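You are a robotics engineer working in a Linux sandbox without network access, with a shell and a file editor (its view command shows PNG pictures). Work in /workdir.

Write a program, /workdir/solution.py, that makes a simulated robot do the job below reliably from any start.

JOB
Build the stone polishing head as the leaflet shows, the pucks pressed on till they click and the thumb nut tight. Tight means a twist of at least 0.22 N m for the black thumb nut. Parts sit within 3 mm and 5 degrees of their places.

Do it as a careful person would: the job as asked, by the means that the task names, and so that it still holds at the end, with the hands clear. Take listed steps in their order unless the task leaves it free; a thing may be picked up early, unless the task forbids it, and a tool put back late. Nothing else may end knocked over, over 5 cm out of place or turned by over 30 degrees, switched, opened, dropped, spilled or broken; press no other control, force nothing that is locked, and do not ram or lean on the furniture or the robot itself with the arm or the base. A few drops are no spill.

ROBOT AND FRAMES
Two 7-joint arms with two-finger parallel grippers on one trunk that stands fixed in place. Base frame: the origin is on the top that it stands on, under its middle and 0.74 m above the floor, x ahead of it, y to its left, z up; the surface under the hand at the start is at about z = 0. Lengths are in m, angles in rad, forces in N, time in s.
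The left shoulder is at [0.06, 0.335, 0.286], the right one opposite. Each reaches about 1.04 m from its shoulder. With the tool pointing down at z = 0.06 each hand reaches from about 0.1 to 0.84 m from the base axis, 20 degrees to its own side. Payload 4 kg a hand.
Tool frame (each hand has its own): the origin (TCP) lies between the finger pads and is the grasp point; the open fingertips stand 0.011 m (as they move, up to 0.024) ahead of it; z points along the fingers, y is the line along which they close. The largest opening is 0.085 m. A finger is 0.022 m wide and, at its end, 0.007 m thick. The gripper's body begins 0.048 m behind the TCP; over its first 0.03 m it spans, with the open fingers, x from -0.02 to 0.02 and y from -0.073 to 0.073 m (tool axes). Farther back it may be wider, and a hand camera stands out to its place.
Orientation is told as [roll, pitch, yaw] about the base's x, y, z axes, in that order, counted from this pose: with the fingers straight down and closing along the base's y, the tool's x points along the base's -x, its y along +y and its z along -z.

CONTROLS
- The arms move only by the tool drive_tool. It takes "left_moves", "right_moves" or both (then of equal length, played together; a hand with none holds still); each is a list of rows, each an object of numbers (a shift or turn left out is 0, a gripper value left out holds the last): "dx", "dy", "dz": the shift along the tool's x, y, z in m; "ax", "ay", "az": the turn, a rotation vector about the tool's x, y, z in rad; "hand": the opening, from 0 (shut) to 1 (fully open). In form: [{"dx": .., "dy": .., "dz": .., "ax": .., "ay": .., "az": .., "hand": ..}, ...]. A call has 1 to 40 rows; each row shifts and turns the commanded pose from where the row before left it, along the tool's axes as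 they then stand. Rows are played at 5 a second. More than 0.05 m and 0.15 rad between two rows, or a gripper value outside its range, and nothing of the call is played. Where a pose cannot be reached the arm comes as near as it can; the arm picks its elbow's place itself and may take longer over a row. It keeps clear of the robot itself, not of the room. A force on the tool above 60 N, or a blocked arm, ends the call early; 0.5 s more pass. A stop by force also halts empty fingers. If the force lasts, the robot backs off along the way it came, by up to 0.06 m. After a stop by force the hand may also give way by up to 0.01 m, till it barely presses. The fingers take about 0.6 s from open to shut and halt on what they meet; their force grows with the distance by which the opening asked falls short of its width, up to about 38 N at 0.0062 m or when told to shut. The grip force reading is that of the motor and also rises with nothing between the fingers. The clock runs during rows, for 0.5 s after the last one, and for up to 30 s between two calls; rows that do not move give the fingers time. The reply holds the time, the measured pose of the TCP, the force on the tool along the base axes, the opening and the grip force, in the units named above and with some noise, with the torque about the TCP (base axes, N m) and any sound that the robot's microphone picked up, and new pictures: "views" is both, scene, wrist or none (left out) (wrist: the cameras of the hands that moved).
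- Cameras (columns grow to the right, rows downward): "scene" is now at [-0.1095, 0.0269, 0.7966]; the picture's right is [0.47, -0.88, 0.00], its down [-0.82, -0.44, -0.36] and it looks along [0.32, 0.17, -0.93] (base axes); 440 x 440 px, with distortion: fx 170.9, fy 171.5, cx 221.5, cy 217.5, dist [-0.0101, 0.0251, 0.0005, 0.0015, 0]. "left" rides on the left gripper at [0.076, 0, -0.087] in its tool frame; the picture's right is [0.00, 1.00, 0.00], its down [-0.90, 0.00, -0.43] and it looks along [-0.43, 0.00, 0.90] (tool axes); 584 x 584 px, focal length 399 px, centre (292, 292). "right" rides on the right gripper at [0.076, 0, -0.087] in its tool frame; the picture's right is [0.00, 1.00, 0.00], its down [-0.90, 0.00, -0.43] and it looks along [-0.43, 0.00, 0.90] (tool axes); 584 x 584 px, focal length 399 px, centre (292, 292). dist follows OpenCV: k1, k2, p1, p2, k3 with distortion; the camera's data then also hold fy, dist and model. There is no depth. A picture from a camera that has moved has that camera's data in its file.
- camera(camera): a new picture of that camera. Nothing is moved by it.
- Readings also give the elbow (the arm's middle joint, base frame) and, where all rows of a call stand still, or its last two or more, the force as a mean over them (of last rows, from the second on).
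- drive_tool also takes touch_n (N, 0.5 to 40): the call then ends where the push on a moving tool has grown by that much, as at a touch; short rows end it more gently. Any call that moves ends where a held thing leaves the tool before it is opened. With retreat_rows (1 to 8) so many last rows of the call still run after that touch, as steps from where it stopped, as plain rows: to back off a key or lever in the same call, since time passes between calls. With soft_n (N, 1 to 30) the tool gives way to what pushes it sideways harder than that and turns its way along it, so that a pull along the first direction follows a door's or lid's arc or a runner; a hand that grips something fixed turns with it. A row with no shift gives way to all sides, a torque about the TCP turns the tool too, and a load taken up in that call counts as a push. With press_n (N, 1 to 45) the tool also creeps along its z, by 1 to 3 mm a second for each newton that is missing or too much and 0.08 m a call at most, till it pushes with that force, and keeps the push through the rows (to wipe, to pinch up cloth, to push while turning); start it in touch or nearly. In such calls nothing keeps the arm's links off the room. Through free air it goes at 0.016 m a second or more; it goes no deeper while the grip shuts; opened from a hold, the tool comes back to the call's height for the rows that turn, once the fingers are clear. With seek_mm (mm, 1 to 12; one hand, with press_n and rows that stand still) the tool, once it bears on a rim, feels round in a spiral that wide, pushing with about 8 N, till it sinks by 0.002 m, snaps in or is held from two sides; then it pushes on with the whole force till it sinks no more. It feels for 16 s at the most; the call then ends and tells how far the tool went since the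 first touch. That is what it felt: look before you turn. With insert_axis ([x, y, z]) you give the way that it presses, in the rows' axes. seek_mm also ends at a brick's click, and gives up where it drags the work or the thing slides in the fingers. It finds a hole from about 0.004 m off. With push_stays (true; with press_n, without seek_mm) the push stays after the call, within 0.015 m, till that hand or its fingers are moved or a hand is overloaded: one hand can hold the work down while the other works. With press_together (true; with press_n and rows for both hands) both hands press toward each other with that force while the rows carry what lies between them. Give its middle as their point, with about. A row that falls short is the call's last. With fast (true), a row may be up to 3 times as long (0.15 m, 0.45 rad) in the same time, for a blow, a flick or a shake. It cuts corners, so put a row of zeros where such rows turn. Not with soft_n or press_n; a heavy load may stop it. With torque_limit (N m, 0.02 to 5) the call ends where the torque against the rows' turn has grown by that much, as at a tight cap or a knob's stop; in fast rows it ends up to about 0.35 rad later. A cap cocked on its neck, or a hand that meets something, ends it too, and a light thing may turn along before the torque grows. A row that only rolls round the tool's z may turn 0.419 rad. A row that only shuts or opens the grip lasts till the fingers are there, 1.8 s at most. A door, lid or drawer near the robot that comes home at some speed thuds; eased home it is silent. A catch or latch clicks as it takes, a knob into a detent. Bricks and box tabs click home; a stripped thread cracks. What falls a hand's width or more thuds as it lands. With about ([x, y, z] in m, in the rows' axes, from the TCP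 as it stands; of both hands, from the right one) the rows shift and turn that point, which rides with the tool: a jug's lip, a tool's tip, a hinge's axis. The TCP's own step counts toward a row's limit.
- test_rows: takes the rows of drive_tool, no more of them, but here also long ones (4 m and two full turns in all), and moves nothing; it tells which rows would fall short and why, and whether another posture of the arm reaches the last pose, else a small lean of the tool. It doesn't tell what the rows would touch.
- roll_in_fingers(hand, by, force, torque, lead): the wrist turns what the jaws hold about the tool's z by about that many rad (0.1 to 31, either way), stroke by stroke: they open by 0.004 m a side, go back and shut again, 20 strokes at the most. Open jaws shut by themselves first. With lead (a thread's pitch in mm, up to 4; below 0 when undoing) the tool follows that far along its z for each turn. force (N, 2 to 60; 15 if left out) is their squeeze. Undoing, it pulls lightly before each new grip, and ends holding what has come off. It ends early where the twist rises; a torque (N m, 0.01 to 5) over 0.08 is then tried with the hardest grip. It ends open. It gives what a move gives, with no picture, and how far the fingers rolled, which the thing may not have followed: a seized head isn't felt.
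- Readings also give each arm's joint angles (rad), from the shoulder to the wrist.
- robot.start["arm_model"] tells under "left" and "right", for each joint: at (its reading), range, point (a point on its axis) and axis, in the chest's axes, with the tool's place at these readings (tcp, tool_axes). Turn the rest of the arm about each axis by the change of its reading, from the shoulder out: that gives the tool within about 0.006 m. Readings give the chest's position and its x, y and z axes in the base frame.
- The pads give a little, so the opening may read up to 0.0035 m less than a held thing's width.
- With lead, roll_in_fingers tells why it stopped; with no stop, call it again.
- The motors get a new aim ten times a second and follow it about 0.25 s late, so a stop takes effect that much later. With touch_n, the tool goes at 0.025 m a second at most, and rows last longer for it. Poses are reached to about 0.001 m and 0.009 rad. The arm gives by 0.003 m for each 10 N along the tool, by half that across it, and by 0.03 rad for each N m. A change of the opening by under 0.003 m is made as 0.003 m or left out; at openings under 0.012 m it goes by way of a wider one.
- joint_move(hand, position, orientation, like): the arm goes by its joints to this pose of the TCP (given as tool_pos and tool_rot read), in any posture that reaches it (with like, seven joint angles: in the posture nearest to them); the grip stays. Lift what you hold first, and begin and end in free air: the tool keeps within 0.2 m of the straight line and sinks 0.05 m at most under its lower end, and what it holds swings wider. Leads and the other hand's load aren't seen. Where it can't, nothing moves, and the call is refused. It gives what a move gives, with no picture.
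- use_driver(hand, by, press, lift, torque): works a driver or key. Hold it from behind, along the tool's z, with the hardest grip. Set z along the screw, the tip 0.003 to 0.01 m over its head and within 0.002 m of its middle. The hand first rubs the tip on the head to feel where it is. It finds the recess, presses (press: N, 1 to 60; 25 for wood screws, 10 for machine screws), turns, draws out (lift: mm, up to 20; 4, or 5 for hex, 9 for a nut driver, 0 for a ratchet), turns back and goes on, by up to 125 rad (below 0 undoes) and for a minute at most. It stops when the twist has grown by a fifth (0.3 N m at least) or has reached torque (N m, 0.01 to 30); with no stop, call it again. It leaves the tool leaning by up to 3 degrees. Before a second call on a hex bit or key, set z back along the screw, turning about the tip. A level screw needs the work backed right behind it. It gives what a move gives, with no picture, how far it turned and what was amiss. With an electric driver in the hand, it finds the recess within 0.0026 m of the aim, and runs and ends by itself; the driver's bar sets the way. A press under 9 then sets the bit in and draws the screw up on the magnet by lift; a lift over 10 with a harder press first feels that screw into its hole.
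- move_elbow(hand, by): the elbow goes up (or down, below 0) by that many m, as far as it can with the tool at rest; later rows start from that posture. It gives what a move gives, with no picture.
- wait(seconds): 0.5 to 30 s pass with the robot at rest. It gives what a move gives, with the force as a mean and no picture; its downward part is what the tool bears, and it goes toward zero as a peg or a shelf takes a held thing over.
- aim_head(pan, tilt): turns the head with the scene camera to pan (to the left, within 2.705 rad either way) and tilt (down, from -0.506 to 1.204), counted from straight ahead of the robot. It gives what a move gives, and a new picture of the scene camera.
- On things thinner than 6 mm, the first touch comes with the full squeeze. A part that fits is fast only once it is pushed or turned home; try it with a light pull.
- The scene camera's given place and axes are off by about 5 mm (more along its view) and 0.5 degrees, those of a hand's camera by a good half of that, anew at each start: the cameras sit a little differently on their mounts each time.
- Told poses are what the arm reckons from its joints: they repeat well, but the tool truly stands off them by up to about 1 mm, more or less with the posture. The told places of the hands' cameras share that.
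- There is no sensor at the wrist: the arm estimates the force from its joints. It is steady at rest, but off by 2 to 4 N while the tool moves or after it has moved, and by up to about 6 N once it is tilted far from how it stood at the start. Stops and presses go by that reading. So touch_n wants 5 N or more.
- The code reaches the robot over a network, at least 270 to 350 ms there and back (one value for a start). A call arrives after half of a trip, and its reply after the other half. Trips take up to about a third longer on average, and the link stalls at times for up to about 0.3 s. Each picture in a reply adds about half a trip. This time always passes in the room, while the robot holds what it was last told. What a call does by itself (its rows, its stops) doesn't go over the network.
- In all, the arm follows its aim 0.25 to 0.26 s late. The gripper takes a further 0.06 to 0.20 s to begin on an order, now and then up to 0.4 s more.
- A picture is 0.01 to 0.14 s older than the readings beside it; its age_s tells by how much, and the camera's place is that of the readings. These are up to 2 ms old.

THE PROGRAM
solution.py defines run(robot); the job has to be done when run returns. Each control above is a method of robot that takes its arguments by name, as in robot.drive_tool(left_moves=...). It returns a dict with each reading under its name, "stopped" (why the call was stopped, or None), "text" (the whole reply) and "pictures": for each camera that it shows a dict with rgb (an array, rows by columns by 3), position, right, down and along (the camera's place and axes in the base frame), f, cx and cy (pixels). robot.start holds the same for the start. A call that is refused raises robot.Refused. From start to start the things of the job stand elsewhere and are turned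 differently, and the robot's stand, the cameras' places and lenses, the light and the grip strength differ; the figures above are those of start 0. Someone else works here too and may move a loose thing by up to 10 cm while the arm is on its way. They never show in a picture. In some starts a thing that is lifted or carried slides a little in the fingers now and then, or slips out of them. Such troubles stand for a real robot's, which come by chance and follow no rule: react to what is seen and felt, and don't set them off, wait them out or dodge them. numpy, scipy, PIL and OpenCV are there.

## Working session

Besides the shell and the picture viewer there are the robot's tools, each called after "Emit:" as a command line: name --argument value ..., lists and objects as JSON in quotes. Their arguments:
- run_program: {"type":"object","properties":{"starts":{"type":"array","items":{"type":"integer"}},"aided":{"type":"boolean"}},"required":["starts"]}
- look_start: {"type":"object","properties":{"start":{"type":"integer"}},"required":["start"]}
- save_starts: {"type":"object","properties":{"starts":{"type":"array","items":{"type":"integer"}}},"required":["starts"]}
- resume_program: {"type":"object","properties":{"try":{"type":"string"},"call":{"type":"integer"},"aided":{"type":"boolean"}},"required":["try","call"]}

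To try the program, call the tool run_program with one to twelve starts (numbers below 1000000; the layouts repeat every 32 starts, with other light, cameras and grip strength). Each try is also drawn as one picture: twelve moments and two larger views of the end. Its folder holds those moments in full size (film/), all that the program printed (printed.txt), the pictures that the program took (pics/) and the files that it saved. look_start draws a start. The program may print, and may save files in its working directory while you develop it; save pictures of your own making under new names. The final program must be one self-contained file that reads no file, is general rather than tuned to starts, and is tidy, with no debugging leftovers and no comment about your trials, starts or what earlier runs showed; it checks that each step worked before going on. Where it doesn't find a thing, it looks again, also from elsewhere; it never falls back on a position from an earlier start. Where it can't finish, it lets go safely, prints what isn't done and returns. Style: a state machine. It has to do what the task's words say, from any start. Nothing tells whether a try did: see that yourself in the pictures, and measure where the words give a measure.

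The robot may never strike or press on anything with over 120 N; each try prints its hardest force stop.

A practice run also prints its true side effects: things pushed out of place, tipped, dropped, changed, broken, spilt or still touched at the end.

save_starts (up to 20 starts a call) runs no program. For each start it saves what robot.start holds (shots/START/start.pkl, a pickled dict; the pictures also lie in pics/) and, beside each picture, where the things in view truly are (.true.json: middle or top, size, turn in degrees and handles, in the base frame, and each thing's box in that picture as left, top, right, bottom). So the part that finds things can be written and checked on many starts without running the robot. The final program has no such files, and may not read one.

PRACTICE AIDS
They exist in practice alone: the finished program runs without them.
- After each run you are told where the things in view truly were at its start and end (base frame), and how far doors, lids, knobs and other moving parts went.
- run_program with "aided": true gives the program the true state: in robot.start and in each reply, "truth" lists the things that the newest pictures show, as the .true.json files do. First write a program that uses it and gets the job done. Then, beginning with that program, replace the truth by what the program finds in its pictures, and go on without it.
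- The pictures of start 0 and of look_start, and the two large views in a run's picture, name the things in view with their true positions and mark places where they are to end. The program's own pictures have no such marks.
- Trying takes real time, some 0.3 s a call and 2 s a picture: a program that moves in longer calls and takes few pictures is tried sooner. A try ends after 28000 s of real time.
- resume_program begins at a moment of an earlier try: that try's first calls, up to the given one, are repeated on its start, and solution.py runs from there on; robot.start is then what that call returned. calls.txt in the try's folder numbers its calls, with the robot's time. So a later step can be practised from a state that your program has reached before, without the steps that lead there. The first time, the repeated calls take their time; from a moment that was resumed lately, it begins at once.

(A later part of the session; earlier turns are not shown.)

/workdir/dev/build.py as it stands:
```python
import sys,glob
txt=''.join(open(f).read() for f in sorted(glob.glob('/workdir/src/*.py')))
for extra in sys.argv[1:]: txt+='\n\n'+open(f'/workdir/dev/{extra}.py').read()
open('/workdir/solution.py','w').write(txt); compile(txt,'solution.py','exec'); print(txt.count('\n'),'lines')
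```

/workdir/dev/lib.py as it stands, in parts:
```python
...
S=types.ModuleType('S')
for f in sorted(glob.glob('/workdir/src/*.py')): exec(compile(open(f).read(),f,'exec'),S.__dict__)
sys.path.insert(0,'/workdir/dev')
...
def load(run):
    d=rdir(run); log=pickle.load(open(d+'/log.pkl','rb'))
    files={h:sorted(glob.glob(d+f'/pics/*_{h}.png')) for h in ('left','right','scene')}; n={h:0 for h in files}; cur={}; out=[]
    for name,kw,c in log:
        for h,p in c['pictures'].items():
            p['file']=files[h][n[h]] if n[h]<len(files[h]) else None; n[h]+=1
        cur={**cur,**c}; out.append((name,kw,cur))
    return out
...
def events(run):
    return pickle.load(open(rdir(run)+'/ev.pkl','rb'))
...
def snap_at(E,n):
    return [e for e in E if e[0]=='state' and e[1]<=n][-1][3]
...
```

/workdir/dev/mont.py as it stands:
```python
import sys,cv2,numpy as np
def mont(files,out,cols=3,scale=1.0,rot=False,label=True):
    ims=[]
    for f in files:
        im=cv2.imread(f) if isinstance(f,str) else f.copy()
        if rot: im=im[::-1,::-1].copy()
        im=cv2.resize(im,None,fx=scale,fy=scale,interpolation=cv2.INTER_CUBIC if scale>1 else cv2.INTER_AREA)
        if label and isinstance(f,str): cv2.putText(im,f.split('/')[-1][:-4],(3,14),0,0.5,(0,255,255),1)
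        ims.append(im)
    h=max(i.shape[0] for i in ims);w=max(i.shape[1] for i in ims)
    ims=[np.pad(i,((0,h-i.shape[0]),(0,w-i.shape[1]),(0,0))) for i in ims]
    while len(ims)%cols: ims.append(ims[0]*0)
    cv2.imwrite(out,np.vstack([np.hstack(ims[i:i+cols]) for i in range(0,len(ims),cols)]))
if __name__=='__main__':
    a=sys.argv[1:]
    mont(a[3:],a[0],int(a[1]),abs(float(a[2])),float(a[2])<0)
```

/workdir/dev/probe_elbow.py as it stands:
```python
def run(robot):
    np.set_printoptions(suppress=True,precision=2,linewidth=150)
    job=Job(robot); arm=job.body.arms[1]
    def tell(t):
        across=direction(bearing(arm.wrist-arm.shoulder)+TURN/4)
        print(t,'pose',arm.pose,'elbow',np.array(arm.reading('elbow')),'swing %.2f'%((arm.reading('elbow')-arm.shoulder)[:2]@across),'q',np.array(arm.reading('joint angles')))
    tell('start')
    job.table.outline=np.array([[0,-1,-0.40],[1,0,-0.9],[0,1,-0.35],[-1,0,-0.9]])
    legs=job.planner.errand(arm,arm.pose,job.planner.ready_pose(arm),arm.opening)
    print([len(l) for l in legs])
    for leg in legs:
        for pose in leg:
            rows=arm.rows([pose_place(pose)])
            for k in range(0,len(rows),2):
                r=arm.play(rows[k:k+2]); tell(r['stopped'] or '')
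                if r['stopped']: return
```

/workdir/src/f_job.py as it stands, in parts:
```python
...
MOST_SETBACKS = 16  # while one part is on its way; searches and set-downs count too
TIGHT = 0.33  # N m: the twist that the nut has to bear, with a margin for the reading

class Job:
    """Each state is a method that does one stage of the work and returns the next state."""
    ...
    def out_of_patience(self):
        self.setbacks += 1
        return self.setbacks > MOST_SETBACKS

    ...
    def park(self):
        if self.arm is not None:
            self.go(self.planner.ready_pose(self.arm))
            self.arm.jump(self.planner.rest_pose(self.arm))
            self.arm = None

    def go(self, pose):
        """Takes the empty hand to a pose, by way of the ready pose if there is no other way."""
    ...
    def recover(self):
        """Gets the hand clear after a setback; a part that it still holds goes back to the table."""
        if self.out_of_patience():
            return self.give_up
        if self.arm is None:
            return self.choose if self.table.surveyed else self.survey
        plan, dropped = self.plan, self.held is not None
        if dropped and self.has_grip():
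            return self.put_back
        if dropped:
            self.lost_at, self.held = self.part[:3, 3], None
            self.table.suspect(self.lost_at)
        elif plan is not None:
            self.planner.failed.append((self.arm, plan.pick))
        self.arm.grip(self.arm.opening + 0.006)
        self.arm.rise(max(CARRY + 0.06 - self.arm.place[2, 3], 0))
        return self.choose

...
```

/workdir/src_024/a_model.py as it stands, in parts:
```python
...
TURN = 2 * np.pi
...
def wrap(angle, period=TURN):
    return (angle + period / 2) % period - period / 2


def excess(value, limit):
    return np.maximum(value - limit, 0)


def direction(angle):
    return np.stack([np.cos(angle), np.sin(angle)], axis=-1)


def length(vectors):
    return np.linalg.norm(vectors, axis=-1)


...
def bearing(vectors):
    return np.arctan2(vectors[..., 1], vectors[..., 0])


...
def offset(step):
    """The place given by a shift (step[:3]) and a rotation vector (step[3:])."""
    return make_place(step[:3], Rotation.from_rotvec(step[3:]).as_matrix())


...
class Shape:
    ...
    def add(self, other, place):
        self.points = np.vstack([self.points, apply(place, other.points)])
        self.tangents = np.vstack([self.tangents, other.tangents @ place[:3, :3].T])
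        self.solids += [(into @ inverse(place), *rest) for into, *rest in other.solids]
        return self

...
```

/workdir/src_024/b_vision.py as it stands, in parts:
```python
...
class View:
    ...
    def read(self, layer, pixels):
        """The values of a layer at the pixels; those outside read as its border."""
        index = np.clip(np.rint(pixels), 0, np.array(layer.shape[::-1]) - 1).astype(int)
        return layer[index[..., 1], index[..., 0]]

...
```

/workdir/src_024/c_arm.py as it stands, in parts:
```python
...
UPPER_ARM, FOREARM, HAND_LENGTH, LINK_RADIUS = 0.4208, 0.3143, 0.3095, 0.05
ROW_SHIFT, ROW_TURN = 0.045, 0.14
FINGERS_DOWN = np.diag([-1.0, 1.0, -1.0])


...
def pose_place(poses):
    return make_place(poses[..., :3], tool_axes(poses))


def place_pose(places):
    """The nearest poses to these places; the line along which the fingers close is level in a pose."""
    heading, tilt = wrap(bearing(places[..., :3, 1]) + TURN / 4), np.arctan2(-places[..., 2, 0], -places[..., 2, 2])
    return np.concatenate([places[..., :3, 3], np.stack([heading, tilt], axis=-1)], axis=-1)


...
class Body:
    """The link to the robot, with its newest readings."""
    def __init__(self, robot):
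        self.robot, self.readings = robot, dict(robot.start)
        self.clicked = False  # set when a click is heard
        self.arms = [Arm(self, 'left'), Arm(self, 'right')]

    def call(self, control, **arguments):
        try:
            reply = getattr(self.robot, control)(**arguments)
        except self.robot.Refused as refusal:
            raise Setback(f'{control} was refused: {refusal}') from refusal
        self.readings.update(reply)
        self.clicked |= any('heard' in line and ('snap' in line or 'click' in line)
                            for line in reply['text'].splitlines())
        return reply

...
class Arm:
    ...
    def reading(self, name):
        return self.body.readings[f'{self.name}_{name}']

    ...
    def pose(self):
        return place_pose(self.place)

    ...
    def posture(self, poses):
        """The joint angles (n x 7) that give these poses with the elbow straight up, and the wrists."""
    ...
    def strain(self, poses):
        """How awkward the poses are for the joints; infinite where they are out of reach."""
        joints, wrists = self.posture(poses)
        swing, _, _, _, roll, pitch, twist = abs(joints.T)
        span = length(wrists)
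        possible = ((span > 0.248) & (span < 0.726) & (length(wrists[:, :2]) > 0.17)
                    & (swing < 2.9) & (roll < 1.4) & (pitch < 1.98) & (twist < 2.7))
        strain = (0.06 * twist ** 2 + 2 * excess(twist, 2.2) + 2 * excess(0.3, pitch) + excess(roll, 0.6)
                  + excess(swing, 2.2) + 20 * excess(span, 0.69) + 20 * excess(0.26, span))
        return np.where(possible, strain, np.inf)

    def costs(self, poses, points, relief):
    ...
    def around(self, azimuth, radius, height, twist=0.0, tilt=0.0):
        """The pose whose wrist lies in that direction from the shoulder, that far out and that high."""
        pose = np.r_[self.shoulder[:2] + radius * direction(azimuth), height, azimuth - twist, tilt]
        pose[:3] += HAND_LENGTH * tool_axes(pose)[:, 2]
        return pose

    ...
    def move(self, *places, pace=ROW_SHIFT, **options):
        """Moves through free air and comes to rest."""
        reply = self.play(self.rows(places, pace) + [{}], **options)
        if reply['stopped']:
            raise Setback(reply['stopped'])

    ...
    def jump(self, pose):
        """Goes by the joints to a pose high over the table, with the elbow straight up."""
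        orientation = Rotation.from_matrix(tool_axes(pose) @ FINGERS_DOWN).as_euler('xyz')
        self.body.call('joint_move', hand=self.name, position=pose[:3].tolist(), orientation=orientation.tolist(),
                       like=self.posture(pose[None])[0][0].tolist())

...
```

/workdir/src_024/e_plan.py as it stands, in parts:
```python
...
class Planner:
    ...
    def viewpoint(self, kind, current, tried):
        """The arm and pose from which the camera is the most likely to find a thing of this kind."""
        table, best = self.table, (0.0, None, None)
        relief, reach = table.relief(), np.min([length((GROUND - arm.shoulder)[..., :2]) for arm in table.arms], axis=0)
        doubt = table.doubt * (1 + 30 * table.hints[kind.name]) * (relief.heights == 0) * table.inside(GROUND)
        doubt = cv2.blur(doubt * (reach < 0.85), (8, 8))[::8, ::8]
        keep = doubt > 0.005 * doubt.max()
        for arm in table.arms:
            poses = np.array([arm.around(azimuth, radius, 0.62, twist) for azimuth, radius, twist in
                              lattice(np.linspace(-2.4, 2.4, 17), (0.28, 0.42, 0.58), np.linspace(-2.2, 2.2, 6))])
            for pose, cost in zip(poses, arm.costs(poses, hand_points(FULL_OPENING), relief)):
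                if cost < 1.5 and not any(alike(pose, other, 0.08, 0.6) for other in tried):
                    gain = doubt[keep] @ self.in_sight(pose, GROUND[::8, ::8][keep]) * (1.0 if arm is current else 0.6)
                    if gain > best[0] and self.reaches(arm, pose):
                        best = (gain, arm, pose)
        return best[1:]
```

Emit:
run_program --starts '[182]' --aided true

```text
start 182: the program ran to its end; ended at 745 s after 349 calls; force stops 0; side effects: none; picture: runs/027_start182/film.png
truly, at the start (base frame, m): drive disc middle [0.476, 0.03, 0.022], turned -179.0 degrees; red cushion ring middle [0.096, -0.002, 0.005], turned -26.0 degrees; red cushion ring middle [0.216, 0.193, 0.005], turned 157.0 degrees; red cushion ring middle [0.482, 0.257, 0.005], turned -116.0 degrees; blue brush block middle [0.176, -0.076, 0.017], turned -20.0 degrees; blue brush block middle [0.253, 0.278, 0.017], turned 126.0 degrees; blue brush block middle [0.118, 0.091, 0.017], turned 177.0 degrees; brass clamp washer middle [0.223, 0.077, 0.005], turned 90.0 degrees; yellow splash ring middle [0.723, 0.133, 0.014], turned 90.0 degrees; green polishing puck middle [0.315, 0.102, 0.011], turned 117.0 degrees; green polishing puck middle [0.279, -0.019, 0.011], turned 54.0 degrees; green polishing puck middle [0.236, -0.206, 0.011], turned -98.0 degrees; black thumb nut middle [0.089, -0.099, 0.008], turned 12.0 degrees; polishing head leaflet middle [0.591, -0.252, 0.133], turned 171.0 degrees
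truly, at the end (base frame, m): drive disc middle [0.476, 0.03, 0.022], turned -179.0 degrees; red cushion ring middle [0.415, 0.064, 0.023], turned -5.0 degrees; red cushion ring middle [0.537, 0.066, 0.023], turned 117.0 degrees; red cushion ring middle [0.478, -0.04, 0.023], turned -155.0 degrees; blue brush block middle [0.524, 0.003, 0.035], turned -30.0 degrees; blue brush block middle [0.475, 0.084, 0.035], turned 90.0 degrees; blue brush block middle [0.429, 0.001, 0.035], turned -149.0 degrees; brass clamp washer middle [0.477, 0.03, 0.029], turned 50.0 degrees; yellow splash ring middle [0.723, 0.133, 0.014], turned 90.0 degrees; green polishing puck middle [0.536, 0.066, 0.039], turned 96.0 degrees; green polishing puck middle [0.415, 0.064, 0.039], turned 44.0 degrees; green polishing puck middle [0.477, -0.04, 0.039], turned -67.0 degrees; black thumb nut middle [0.089, -0.099, 0.008], turned 12.0 degrees; polishing head leaflet middle [0.591, -0.252, 0.133], turned 171.0 degrees
choose: stopped in row 11 (right hand): the arm was blocked (upper arm on something outside); the commanded pose is now the measured one
choose: stopped in row 5 (right hand): the arm was blocked (upper arm on something outside); the commanded pose is now the measured one
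choose: stopped in row 2 (right hand): the arm was blocked (upper arm on something outside); the commanded pose is now the measured one
choose: stopped in row 2 (right hand): the arm was blocked (upper arm on something outside); the commanded pose is now the measured one
choose: stopped in row 2 (right hand): the arm was blocked (upper arm on something outside); the commanded pose is now the measured one
choose: stopped in row 2 (right hand): the arm was blocked (upper arm on something outside); the commanded pose is now the measured one
choose: stopped in row 2 (right hand): the arm was blocked (upper arm on something outside); the commanded pose is now the measured one
choose: stopped in row 2 (right hand): the arm was blocked (upper arm on something outside); the commanded pose is now the measured one
choose: stopped in row 2 (right hand): the arm was blocked (upper arm on something outside); the commanded pose is now the measured one
choose: stopped in row 2 (right hand): the arm was blocked (upper arm on something outside); the commanded pose is now the measured one
choose: stopped in row 2 (right hand): the arm was blocked (upper arm on something outside); the commanded pose is now the measured one
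choose: stopped in row 2 (right hand): the arm was blocked (upper arm on something outside); the commanded pose is now the measured one
choose: stopped in row 2 (right hand): the arm was blocked (upper arm on something outside); the commanded pose is now the measured one
choose: stopped in row 2 (right hand): the arm was blocked (upper arm on something outside); the commanded pose is now the measured one
choose: stopped in row 2 (right hand): the arm was blocked (upper arm on something outside); the commanded pose is now the measured one
choose: stopped in row 2 (right hand): the arm was blocked (upper arm on something outside); the commanded pose is now the measured one
Not done: thumb nut, splash ring
calls 350 pics 76 cpu 84
```

```bash
cd /workdir/dev && cat > t_blk.py <<'E'
from lib import *
np.set_printoptions(precision=2)
run='27:182';L=load(run);E=events(run)
i0=[i for i,l in enumerate(L) if 'blocked' in (l[2].get('stopped') or '')][0]; print(i0,snap_at(E,i0)['outline'])
class R: start=L[0][2]
b=S.Body(R);a=b.arms[1]
for i in range(i0-4,i0+7):
    n,kw,r=L[i]; b.readings=r
    across=S.direction(S.bearing(a.wrist-a.shoulder)+S.TURN/4)
    print(i,n[:6],len(kw.get('right_moves',[])),a.pose,'el',np.array(a.reading('elbow')),'sw %.2f'%((a.reading('elbow')-a.shoulder)[:2]@across),np.array(a.reading('joint angles')),np.array(a.reading('ft_force')),(r.get('stopped') or '')[:20])
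b.readings=L[i0-1][2]; p=a.place
for row in L[i0][1]['right_moves']:
    p=p@S.offset([row.get(k,0) for k in('dx','dy','dz','ax','ay','az')]); q,w=a.posture(S.place_pose(p)[None]); print(S.place_pose(p),q[0],'r %.2f'%S.length(w[0,:2]))
print(L[0][2]['arm_model']['right']['range'])
E
python3 t_blk.py
```

```text
303 [[-1.   -0.01 -0.7 ]
 [ 0.01 -1.   -0.46]
 [-0.01  1.   -0.41]
 [ 1.    0.01 -0.9 ]]
299 drive_ 1 [0.48 0.03 0.1  0.53 0.  ] el [ 0.28 -0.13  0.59] sw 0.01 [ 0.75  0.77  0.07  1.41 -0.07  0.96 -0.12] [-0.9 -0.3 -1.2] 
300 drive_ 9 [ 0.23  0.04  0.21 -0.12 -0.  ] el [ 0.1  -0.2   0.68] sw 0.02 [ 1.3   0.33  0.23  1.79 -0.08  1.03 -1.17] [ 0.5 -0.6 -2. ] 
301 drive_ 8 [ 0.08 -0.05  0.31 -0.7   0.  ] el [ 0.07 -0.35  0.71] sw -0.01 [ 1.61 -0.05  0.11  1.9   0.    1.3  -2.2 ] [ 0.9 -1.  -1.6] 
302 drive_ 1 [ 0.08 -0.05  0.31 -0.7   0.  ] el [ 0.07 -0.35  0.71] sw -0.01 [ 1.61 -0.05  0.11  1.9   0.    1.3  -2.19] [ 1.  -1.1 -1.8] 
303 drive_ 11 [ 0.34 -0.17  0.39  0.28  0.  ] el [ 0.13 -0.4   0.69] sw -0.09 [ 2.22 -0.25  1.43  1.59  0.25  1.59 -0.52] [-1.3 -1.7 -0.5] stopped in row 11 (r
304 drive_ 1 [ 0.34 -0.17  0.39  0.28  0.  ] el [ 0.13 -0.4   0.7 ] sw -0.09 [ 2.22 -0.24  1.43  1.59  0.25  1.58 -0.52] [-1.2 -1.8 -0.6] 
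305 drive_ 2 [ 0.34 -0.17  0.39  0.28  0.  ] el [ 0.13 -0.4   0.7 ] sw -0.09 [ 2.22 -0.24  1.43  1.59  0.25  1.58 -0.52] [-1.2 -1.7 -0.7] 
306 drive_ 7 [ 0.41 -0.16  0.4   0.36 -0.  ] el [ 0.21 -0.4   0.67] sw -0.13 [ 2.63 -0.43  1.7   1.39  0.43  1.68 -0.5 ] [-0.9  1.2 -2.3] stopped in row 5 (ri
307 drive_ 1 [ 0.41 -0.16  0.4   0.36 -0.  ] el [ 0.21 -0.4   0.67] sw -0.13 [ 2.63 -0.43  1.7   1.39  0.43  1.68 -0.5 ] [-0.9  1.1 -2.2] 
308 drive_ 2 [ 0.41 -0.16  0.4   0.36 -0.  ] el [ 0.21 -0.4   0.67] sw -0.13 [ 2.63 -0.43  1.7   1.39  0.43  1.68 -0.5 ] [-0.9  1.1 -2.3] 
309 drive_ 3 [ 0.41 -0.16  0.4   0.38  0.  ] el [ 0.21 -0.4   0.67] sw -0.13 [ 2.63 -0.43  1.69  1.4   0.42  1.67 -0.5 ] [ 0.6  0.  -1.8] stopped in row 2 (ri
[ 0.11 -0.05  0.32 -0.59  0.  ] [ 1.39 -0.05  0.    1.86 -0.    1.32 -1.97] r 0.28
[ 0.14 -0.05  0.33 -0.48  0.  ] [ 1.28 -0.04  0.    1.83 -0.    1.35 -1.75] r 0.29
[ 0.18 -0.06  0.34 -0.37  0.  ] [ 1.17 -0.03  0.    1.79 -0.    1.38 -1.54] r 0.30
[ 0.21 -0.07  0.35 -0.26  0.  ] [ 1.06 -0.02  0.    1.75 -0.    1.41 -1.32] r 0.30
[ 0.24 -0.08  0.36 -0.15  0.  ] [ 0.95 -0.01  0.    1.72 -0.    1.44 -1.1 ] r 0.31
[ 0.27 -0.1   0.36 -0.04  0.  ] [ 0.84 -0.01  0.    1.68 -0.    1.47 -0.88] r 0.31
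[ 0.3  -0.12  0.37  0.07  0.  ] [ 0.73  0.   -0.    1.64 -0.    1.5  -0.66] r 0.32
[ 0.32 -0.14  0.38  0.18  0.  ] [ 0.62  0.01 -0.    1.6  -0.    1.53 -0.44] r 0.32
[ 0.34 -0.17  0.39  0.29  0.  ] [ 0.51  0.03 -0.    1.56 -0.    1.55 -0.22] r 0.33
[ 0.36 -0.2   0.4   0.4  -0.  ] [ 0.4   0.04 -0.    1.52 -0.    1.58  0.  ] r 0.33
[ 0.36 -0.2   0.4   0.4  -0.  ] [ 0.4   0.04 -0.    1.52 -0.    1.58  0.  ] r 0.33
[[-3.05433, 3.05433], [-2.19911, 2.19911], [-3.05433, 3.05433], [0.03491, 2.53073], [-3.05433, 3.05433], [-2.04204, 2.04204], [-3.05433, 3.05433]]
```

```bash
cd /workdir/dev && cat > t_swing.py <<'E'
from lib import *
np.set_printoptions(precision=2)
rec=[];fix=[];jm=[]
for d in sorted(glob.glob('/workdir/runs/0[12]*_start*')):
    r=int(d.split('/')[-1][:3])
    if r<18: continue
    run=f"{r}:{d.split('start')[1]}"
    try: L=load(run);E=events(run)
    except Exception: continue
    ST=[e for e in E if e[0]=='state']; out=ST[-1][3]['outline']; walls=out[out[:,0]>-.6]
    class R: start=L[0][2]
    b=S.Body(R)
    def st(a,r):
        b.readings=r; az=S.bearing(a.wrist-a.shoulder); e=np.array(a.reading('elbow'))
        return (e-a.shoulder)[:2]@S.direction(az+S.TURN/4),az,a.posture(a.pose[None])[0][0,1],-(walls[:,:2]@e[:2]+walls[:,2]).max(),np.array(a.reading('joint angles')),a.pose[2]
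    for i in range(1,len(L)):
        n,kw,r_=L[i]; h=kw.get('hand') or ('left' if 'left_moves' in kw else 'right'); a=b.arms[h=='right']
        if n=='aim_head': continue
        s0,s1=st(a,L[i-1][2]),st(a,r_); state=[e for e in ST if e[1]<=i][-1][2]
        if n=='move_elbow': fix.append((run,i,s0,s1))
        elif n=='joint_move': jm.append((run,i,s0,s1))
        elif n=='drive_tool' and len(kw[h+'_moves'])>2: rec.append((run,i,state,h,s0,s1))
pickle.dump((rec,fix,jm),open('swing.pkl','wb'))
print(len(rec),len(fix))
A=np.array([[min(s0[2],s1[2]),(s0[2]+s1[2])/2,S.wrap(s1[1]-s0[1]),s1[0]-s0[0],s1[0],s1[3],s0[0]] for *_,s0,s1 in rec])
for lo,hi in((-1,.1),(.1,.2),(.2,.3),(.3,.4),(.4,.5),(.5,.7),(.7,2)):
    m=(A[:,1]>lo)&(A[:,1]<=hi)&(abs(A[:,2])>.15); k=A[m,3]/A[m,2]
    print('mean lean',lo,hi,m.sum(),'swing per rad pct',np.percentile(k,[0,10,50,90,100]).round(3),'max swing %.2f'%abs(A[m,4]).max())
print('largest swings')
for j in np.argsort(-abs(A[:,4]))[:60]:
    if not rec[j][0].startswith('27') and abs(A[j,3])>.03: print(*rec[j][:4],A[j],'z %.2f'%rec[j][5][5])
print('closest to edge'); seen=set()
for j in np.argsort(A[:,5]):
    if rec[j][0] not in seen and len(seen)<8: seen.add(rec[j][0]); print(*rec[j][:4],A[j])
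print('move_elbow: swing after',np.percentile([abs(f[3][0]) for f in fix],[50,90,100]))
for f in fix:
    if f[2][2]<.25: print(f[0],f[1],'lean %.2f sw %.2f -> %.2f'%(f[2][2],f[2][0],f[3][0]),f[2][4][:3],f[3][4][:3])
E
python3 t_swing.py | cut -c1-150 | head -70
```

```text
8983 599
mean lean -1 0.1 160 swing per rad pct [-0.16 -0.05 -0.01  0.07  0.17] max swing 0.23
mean lean 0.1 0.2 147 swing per rad pct [-0.34 -0.09 -0.04  0.03  0.32] max swing 0.10
mean lean 0.2 0.3 212 swing per rad pct [-0.22 -0.12 -0.05  0.03  0.27] max swing 0.13
mean lean 0.3 0.4 565 swing per rad pct [-0.53 -0.12 -0.05 -0.01  0.35] max swing 0.10
mean lean 0.4 0.5 549 swing per rad pct [-0.34 -0.12 -0.04 -0.    0.17] max swing 0.12
mean lean 0.5 0.7 552 swing per rad pct [-0.51 -0.16 -0.04  0.05  0.49] max swing 0.12
mean lean 0.7 2 329 swing per rad pct [-0.34 -0.13 -0.03  0.08  0.56] max swing 0.13
largest swings
18:53 588 search left [-0.21 -0.21  1.29  0.18  0.23  0.17  0.05] z 0.31
18:43 530 search left [0.11 0.19 0.   0.08 0.17 0.53 0.08] z 0.31
18:53 590 search left [-0.2  -0.13  1.31  0.11  0.16  0.4   0.05] z 0.31
23:63 388 screw left [ 0.43  0.43  0.01  0.19  0.14  0.25 -0.04] z 0.07
23:50 413 screw left [ 0.5   0.5   0.    0.2   0.14  0.24 -0.06] z 0.06
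23:63 394 screw left [ 0.44  0.44 -0.01  0.18  0.14  0.26 -0.04] z 0.06
23:50 419 screw left [ 0.51  0.51 -0.01  0.19  0.14  0.25 -0.05] z 0.06
23:63 400 screw left [ 0.44  0.44 -0.    0.18  0.14  0.25 -0.04] z 0.06
23:50 401 screw left [ 0.5   0.5   0.    0.2   0.14  0.25 -0.06] z 0.06
21:48 428 screw left [ 0.46  0.46 -0.01  0.18  0.14  0.31 -0.05] z 0.06
21:48 434 screw left [ 0.47  0.47 -0.02  0.18  0.14  0.31 -0.05] z 0.06
20:90 392 screw right [ 0.71  0.71  0.    0.2   0.14  0.41 -0.07] z 0.07
23:50 407 screw left [ 0.5   0.5  -0.01  0.19  0.13  0.25 -0.05] z 0.06
20:90 434 screw right [ 0.72  0.73  0.01  0.2   0.13  0.41 -0.07] z 0.06
20:90 380 screw right [ 0.71  0.71 -0.    0.13  0.13  0.41  0.  ] z 0.07
20:90 440 screw right [ 0.72  0.72  0.    0.2   0.13  0.41 -0.07] z 0.06
20:90 422 screw right [ 0.71  0.71 -0.02  0.2   0.13  0.41 -0.07] z 0.07
20:90 386 screw right [ 0.71  0.71 -0.    0.2   0.13  0.41 -0.07] z 0.07
20:90 428 screw right [ 0.72  0.72 -0.01  0.2   0.13  0.41 -0.07] z 0.06
20:90 446 screw right [ 0.72  0.72 -0.    0.2   0.13  0.41 -0.07] z 0.06
20:90 292 carry right [ 0.82  0.82 -0.23 -0.1  -0.13  0.36 -0.04] z 0.10
20:90 398 screw right [ 0.71  0.71 -0.    0.2   0.13  0.41 -0.07] z 0.07
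23:63 382 screw left [ 0.43  0.43 -0.01  0.18  0.13  0.26 -0.04] z 0.07
18:43 83 approach left [ 0.15  0.3   0.73 -0.09 -0.13  0.12 -0.04] z 0.09
20:65 436 screw left [ 0.49  0.49 -0.01  0.19  0.13  0.43 -0.06] z 0.06
23:50 389 screw left [ 0.5   0.5  -0.    0.19  0.13  0.25 -0.06] z 0.06
18:60 378 screw left [ 0.55  0.55  0.    0.2   0.13  0.12 -0.07] z 0.06
23:50 383 screw left [ 0.49  0.49  0.    0.19  0.13  0.25 -0.06] z 0.07
18:60 384 screw left [ 0.56  0.56  0.01  0.2   0.13  0.12 -0.07] z 0.06
20:90 410 screw right [ 0.72  0.72 -0.01  0.2   0.13  0.41 -0.07] z 0.07
20:90 416 screw right [ 0.71  0.72 -0.01  0.2   0.13  0.41 -0.07] z 0.07
23:50 395 screw left [ 0.5   0.5  -0.01  0.19  0.13  0.25 -0.06] z 0.06
23:63 370 screw left [ 0.43  0.43 -0.01  0.18  0.13  0.26 -0.05] z 0.07
23:63 376 screw left [ 0.43  0.43 -0.02  0.18  0.13  0.26 -0.04] z 0.07
18:60 390 screw left [ 0.55  0.55 -0.01  0.2   0.13  0.13 -0.07] z 0.06
23:50 377 screw left [ 0.49  0.49  0.01  0.19  0.13  0.25 -0.06] z 0.07
18:58 279 carry right [ 0.82  0.82 -0.2  -0.1  -0.13  0.43 -0.04] z 0.10
20:90 404 screw right [ 0.72  0.72 -0.01  0.2   0.13  0.41 -0.07] z 0.07
closest to edge
18:58 2 survey left [ 0.17  0.18 -0.   -0.02  0.2  -0.11  0.22]
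27:182 2 survey left [ 0.2   0.21  0.   -0.01  0.13 -0.04  0.14]
18:43 88 grasp left [ 0.54  0.61 -0.   -0.   -0.05  0.07 -0.05]
21:34 2 survey left [ 0.07  0.07 -0.   -0.    0.02  0.07  0.02]
18:60 290 grasp left [ 0.54  0.61  0.    0.   -0.04  0.08 -0.04]
18:37 17 survey left [ 0.03  0.04 -0.    0.    0.01  0.08  0.01]
20:69 17 survey left [0.04 0.04 0.   0.   0.01 0.08 0.01]
20:90 15 survey left [ 0.04  0.04 -0.    0.    0.01  0.08  0.01]
move_elbow: swing after [0.04 0.06 0.09]
18:33 499 lean -0.16 sw -0.06 -> -0.06 [-0.77 -0.21  0.53] [-0.77 -0.21  0.53]
18:33 501 lean -0.26 sw -0.09 -> -0.05 [-1.18 -0.33  0.51] [-1.52 -0.28  0.28]
18:43 125 lean 0.15 sw 0.07 -> 0.03 [-0.67  0.24 -0.83] [-0.3   0.17 -0.38]
18:43 130 lean 0.08 sw 0.06 -> 0.06 [ 0.41  0.17 -0.98] [ 0.41  0.17 -0.98]
18:43 500 lean -0.16 sw -0.06 -> -0.06 [-0.76 -0.22  0.54] [-0.76 -0.22  0.54]
18:43 502 lean -0.26 sw -0.09 -> -0.05 [-1.17 -0.33  0.51] [-1.54 -0.28  0.27]
18:43 520 lean -0.13 sw 0.09 -> 0.05 [-0.58 -0.25  0.82] [-0.91 -0.18  0.59]
18:43 522 lean -0.05 sw 0.06 -> 0.06 [-1.25 -0.16  1.02] [-1.25 -0.16  1.02]
18:43 529 lean 0.11 sw 0.10 -> 0.08 [ 0.56  0.3  -1.21] [ 0.62  0.26 -1.09]
18:53 540 lean -0.13 sw 0.08 -> 0.04 [-0.63 -0.23  0.78] [-0.99 -0.17  0.51]
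18:53 542 lean -0.06 sw 0.05 -> 0.05 [-1.37 -0.14  0.92] [-1.37 -0.14  0.92]
18:53 566 lean -0.16 sw -0.06 -> -0.05 [-0.78 -0.21  0.53] [-0.77 -0.21  0.53]
18:53 568 lean -0.26 sw -0.09 -> -0.09 [-1.18 -0.33  0.5 ] [-1.21 -0.32  0.48]
```

```bash
cd /workdir && python3 - <<'E'
import glob
def sub(old,new):
    fs=[f for f in glob.glob('src/*.py') if old in open(f).read()]
    assert len(fs)==1 and open(fs[0]).read().count(old)==1,(old,fs)
    s=open(fs[0]).read(); open(fs[0],'w').write(s.replace(old,new))
sub("ROW_SHIFT, ROW_TURN = 0.045, 0.14\n","ROW_SHIFT, ROW_TURN = 0.045, 0.14\nABOVE_ALL = 0.3  # From this height on the tool clears the leaflets.\n")
sub("""        self.clicked = False  # set when a click is heard
""","""        self.clicked = False  # set when a click is heard
        self.blocks = 0  # how often an arm has run into something
""")
sub("""        self.readings.update(reply)
""","""        self.readings.update(reply)
        self.blocks += 'blocked' in (reply.get('stopped') or '')
""")
sub("swing, _, _, _, roll, pitch, twist = abs(joints.T)","swing, _, _, _, roll, pitch, twist = abs(joints.T)")
sub("""+ excess(swing, 2.2) + 20 * excess(span, 0.69) + 20 * excess(0.26, span))
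""","""+ excess(swing, 2.2) + 20 * excess(span, 0.69) + 20 * excess(0.26, span))
        strain += 10 * excess(0.1, joints[:, 1])  # With the upper arm upright the elbow strays to the side.
""")
sub("""        for leg in legs:
            self.move(*[pose_place(pose) for pose in leg])
            across = direction(bearing(self.wrist - self.shoulder) + TURN / 4)
            if abs((self.reading('elbow') - self.shoulder)[:2] @ across) > 0.05:
                self.body.call('move_elbow', hand=self.name, by=0.2)
""","""        for leg in legs:
            if min(self.pose[2], leg[:, 2].min()) > ABOVE_ALL:
                for hop in np.array_split(leg, len(leg) // 6 + 1):
                    self.jump(hop[-1])
            else:
                self.move(*[pose_place(pose) for pose in leg])
                self.raise_elbow()

    def raise_elbow(self):
        \"\"\"Brings an elbow that has swung out to the side back up, with the hand staying where it is.\"\"\"
        across = direction(bearing(self.wrist - self.shoulder) + TURN / 4)
        if abs((self.reading('elbow') - self.shoulder)[:2] @ across) > 0.05:
            if self.pose[2] > ABOVE_ALL:
                self.jump(self.pose)
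            else:
                self.body.call('move_elbow', hand=self.name, by=0.2)
""")
sub("(0.28, 0.42, 0.58)","(0.34, 0.45, 0.58)")
sub("""TIGHT = 0.33""","""MOST_BLOCKS = 4  # in the whole job
TIGHT = 0.33""")
sub("return self.setbacks > MOST_SETBACKS","return self.setbacks > MOST_SETBACKS or self.body.blocks > MOST_BLOCKS")
sub("""        plan, dropped = self.plan, self.held is not None
""","""        self.arm.raise_elbow()
        plan, dropped = self.plan, self.held is not None
""")
E
cd dev && python3 - <<'E'
from lib import *
import collections,re
c=collections.Counter(); dur=[]
for d in sorted(glob.glob('/workdir/runs/0[12]*_start*')):
    try: log=pickle.load(open(d+'/log.pkl','rb'))
    except Exception: continue
    for n,kw,r in log:
        s=r.get('stopped')
        if s and ('block' in s or n!='drive_tool'): c[(d[-12:],n,re.sub(r'row \d+','row',s)[:90])]+=1
for k,v in c.items(): print(v,k)
print([l for l in log if l[0]=='joint_move'][0][2]['text'][:500])
E
```

```text
2 ('/018_start37', 'drive_tool', 'stopped in row (right hand): the arm was blocked (forearm on something outside); the comma')
3 ('/018_start37', 'drive_tool', 'stopped in row (right hand): the arm was blocked (hand on something outside); the commande')
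1 ('/018_start58', 'drive_tool', 'stopped in row (right hand): the arm was blocked (forearm on something outside); the comma')
1 ('/018_start58', 'drive_tool', 'stopped in row (right hand): the arm was blocked (hand on something outside); the commande')
17 ('027_start182', 'drive_tool', 'stopped in row (right hand): the arm was blocked (upper arm on something outside); the com')
clock: 6.1
left_tool_pos: [0.4574, 0.2928, 0.3605]
left_tool_rot: [0.0, 0.0, 0.0]
left_ft_force: [1.6, 0.1, 1.6]
left_torque: [0.16, 0.15, -0.2]
left_grip_width: 0.0853
left_finger_force: 0.1
left_joint angles: [-0.707, 0.435, -1.234, 1.428, 0.41, 1.562, 2.642]
left_elbow: [0.1841, 0.449, 0.6701]
right_tool_pos: [0.3639, -0.201, 0.4007]
right_tool_rot: [0.002, 0.002, -0.395]
right_ft_force: [0.5, 0.7, -1.1]
right_torque: [0.02, 0.01, -0.08]
right_grip_width: 0.0853
right_finger_force: 0.0
right_
```

```bash
cd /workdir && python3 - <<'E'
p='src/c_arm.py'; s=open(p).read()
old="""            if self.pose[2] > ABOVE_ALL:
                self.jump(self.pose)
            else:
                self.body.call('move_elbow', hand=self.name, by=0.2)
"""
new="""            self.body.call('move_elbow', hand=self.name, by=0.2)
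            if self.pose[2] > ABOVE_ALL:
                self.jump(self.pose)
"""
assert s.count(old)==1; open(p,'w').write(s.replace(old,new))
E
cat > dev/probe_elbow.py <<'E'
def run(robot):
    np.set_printoptions(suppress=True,precision=2,linewidth=150)
    job=Job(robot); arm=job.arm=job.body.arms[1]; plain=job.body.call
    def tell(t):
        across=direction(bearing(arm.wrist-arm.shoulder)+TURN/4)
        print(t,'t%.0f'%job.body.readings['clock'],arm.pose,'el',np.array(arm.reading('elbow')),'sw %.2f'%((arm.reading('elbow')-arm.shoulder)[:2]@across),np.array(arm.reading('joint angles'))[:3])
    def call(c,**kw):
        r=plain(c,**kw); tell(c[:6]+(r.get('stopped') or '')); return r
    job.body.call=call
    tell('start')
    job.table.outline=np.array([[0,-1,-0.46],[1,0,-0.9],[0,1,-0.41],[-1,0,-0.7]])
    arm.raise_elbow()
    for az,r,tw in((1.5,.34,2.2),(0.3,.34,-2.2),(2.1,.34,0),(0.6,.58,1)):
        job.go(arm.around(az,r,.62,tw))
    job.park()
E
python3 dev/build.py probe_elbow
```

```text
2002 lines
```

Emit:
resume_program --try "runs/027_start182" --call 303

```text
start 182: the program crashed; ended at 726 s after 14 calls; force stops 0; side effects: none; picture: runs/028_start182/film.png
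truly, at the start (base frame, m): drive disc middle [0.476, 0.03, 0.022], turned -179.0 degrees; red cushion ring middle [0.096, -0.002, 0.005], turned -26.0 degrees; red cushion ring middle [0.216, 0.193, 0.005], turned 157.0 degrees; red cushion ring middle [0.482, 0.257, 0.005], turned -116.0 degrees; blue brush block middle [0.176, -0.076, 0.017], turned -20.0 degrees; blue brush block middle [0.253, 0.278, 0.017], turned 126.0 degrees; blue brush block middle [0.118, 0.091, 0.017], turned 177.0 degrees; brass clamp washer middle [0.223, 0.077, 0.005], turned 90.0 degrees; yellow splash ring middle [0.723, 0.133, 0.014], turned 90.0 degrees; green polishing puck middle [0.315, 0.102, 0.011], turned 117.0 degrees; green polishing puck middle [0.279, -0.019, 0.011], turned 54.0 degrees; green polishing puck middle [0.236, -0.206, 0.011], turned -98.0 degrees; black thumb nut middle [0.089, -0.099, 0.008], turned 12.0 degrees; polishing head leaflet middle [0.591, -0.252, 0.133], turned 171.0 degrees
truly, at the end (base frame, m): drive disc middle [0.476, 0.03, 0.022], turned -179.0 degrees; red cushion ring middle [0.415, 0.064, 0.023], turned -5.0 degrees; red cushion ring middle [0.478, -0.04, 0.023], turned -155.0 degrees; blue brush block middle [0.524, 0.003, 0.035], turned -30.0 degrees; blue brush block middle [0.475, 0.084, 0.035], turned 90.0 degrees; blue brush block middle [0.429, 0.001, 0.035], turned -149.0 degrees; brass clamp washer middle [0.477, 0.03, 0.029], turned 50.0 degrees; yellow splash ring middle [0.723, 0.133, 0.014], turned 90.0 degrees; green polishing puck middle [0.536, 0.066, 0.039], turned 96.0 degrees; green polishing puck middle [0.415, 0.064, 0.039], turned 44.0 degrees; green polishing puck middle [0.477, -0.04, 0.039], turned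 -67.0 degrees; black thumb nut middle [0.089, -0.099, 0.008], turned 12.0 degrees; polishing head leaflet middle [0.591, -0.252, 0.133], turned 171.0 degrees
start t681 [ 0.34 -0.17  0.39  0.28 -0.  ] el [ 0.13 -0.4   0.69] sw -0.09 [ 2.22 -0.25  1.43]
move_e t683 [ 0.34 -0.17  0.39  0.28 -0.  ] el [ 0.1  -0.37  0.7 ] sw -0.06 [ 2.15 -0.16  1.46]
joint_ t688 [ 0.34 -0.17  0.39  0.28 -0.  ] el [ 0.07 -0.33  0.71] sw -0.00 [1.1  0.01 0.61]
joint_ t692 [ 0.26  0.02  0.35 -0.25  0.  ] el [ 0.11 -0.25  0.7 ] sw -0.01 [ 1.03  0.22 -0.02]
joint_ t696 [ 0.08  0.01  0.31 -0.7  -0.  ] el [ 0.07 -0.29  0.71] sw -0.01 [ 1.42  0.09 -0.09]
joint_ t700 [ 0.16 -0.01  0.31 -0.08  0.  ] el [ 0.08 -0.3   0.71] sw -0.01 [ 1.23  0.09 -0.04]
joint_ t702 [ 0.22 -0.03  0.31  0.41 -0.  ] el [ 0.08 -0.3   0.71] sw -0.01 [ 1.08  0.09 -0.  ]
joint_ t706 [ 0.27 -0.06  0.31  0.9  -0.  ] el [ 0.09 -0.3   0.71] sw -0.00 [0.93 0.09 0.04]
joint_ t709 [ 0.33 -0.12  0.31  1.52 -0.  ] el [ 0.09 -0.31  0.7 ] sw -0.00 [0.74 0.09 0.09]
joint_ t712 [ 0.36 -0.17  0.31  2.   -0.  ] el [ 0.09 -0.31  0.7 ] sw -0.00 [0.6  0.09 0.13]
joint_ t715 [ 0.39 -0.23  0.31  2.5  -0.  ] el [ 0.1  -0.32  0.7 ] sw -0.00 [0.34 0.09 0.05]
joint_ t718 [ 0.43 -0.2   0.34  1.88  0.  ] el [ 0.14 -0.31  0.7 ] sw -0.00 [0.34 0.2  0.02]
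joint_ t721 [ 0.44 -0.19  0.36  1.39  0.  ] el [ 0.15 -0.3   0.7 ] sw -0.01 [0.36 0.22 0.01]
joint_ t723 [ 0.41 -0.19  0.38  0.9  -0.  ] el [ 0.12 -0.31  0.7 ] sw -0.00 [0.42 0.15 0.05]
joint_ t726 [ 0.36 -0.2   0.4   0.4  -0.  ] el [ 0.08 -0.33  0.71] sw -0.00 [0.46 0.03 0.06]
Traceback (most recent call last):
  File "solution.py", line 2001, in run
    job.go(arm.around(az,r,.62,tw))
    ~~~~~~^^^^^^^^^^^^^^^^^^^^^^^^^
  File "solution.py", line 1531, in go
    arm.follow(legs)
    ~~~~~~~~~~^^^^^^
  File "solution.py", line 884, in follow
    raise Setback(f'no clear way for the {self.name} hand')
<run_path>.Setback: no clear way for the right hand
```

```bash
cd /workdir && python3 dev/build.py harness
```

```text
2033 lines
```

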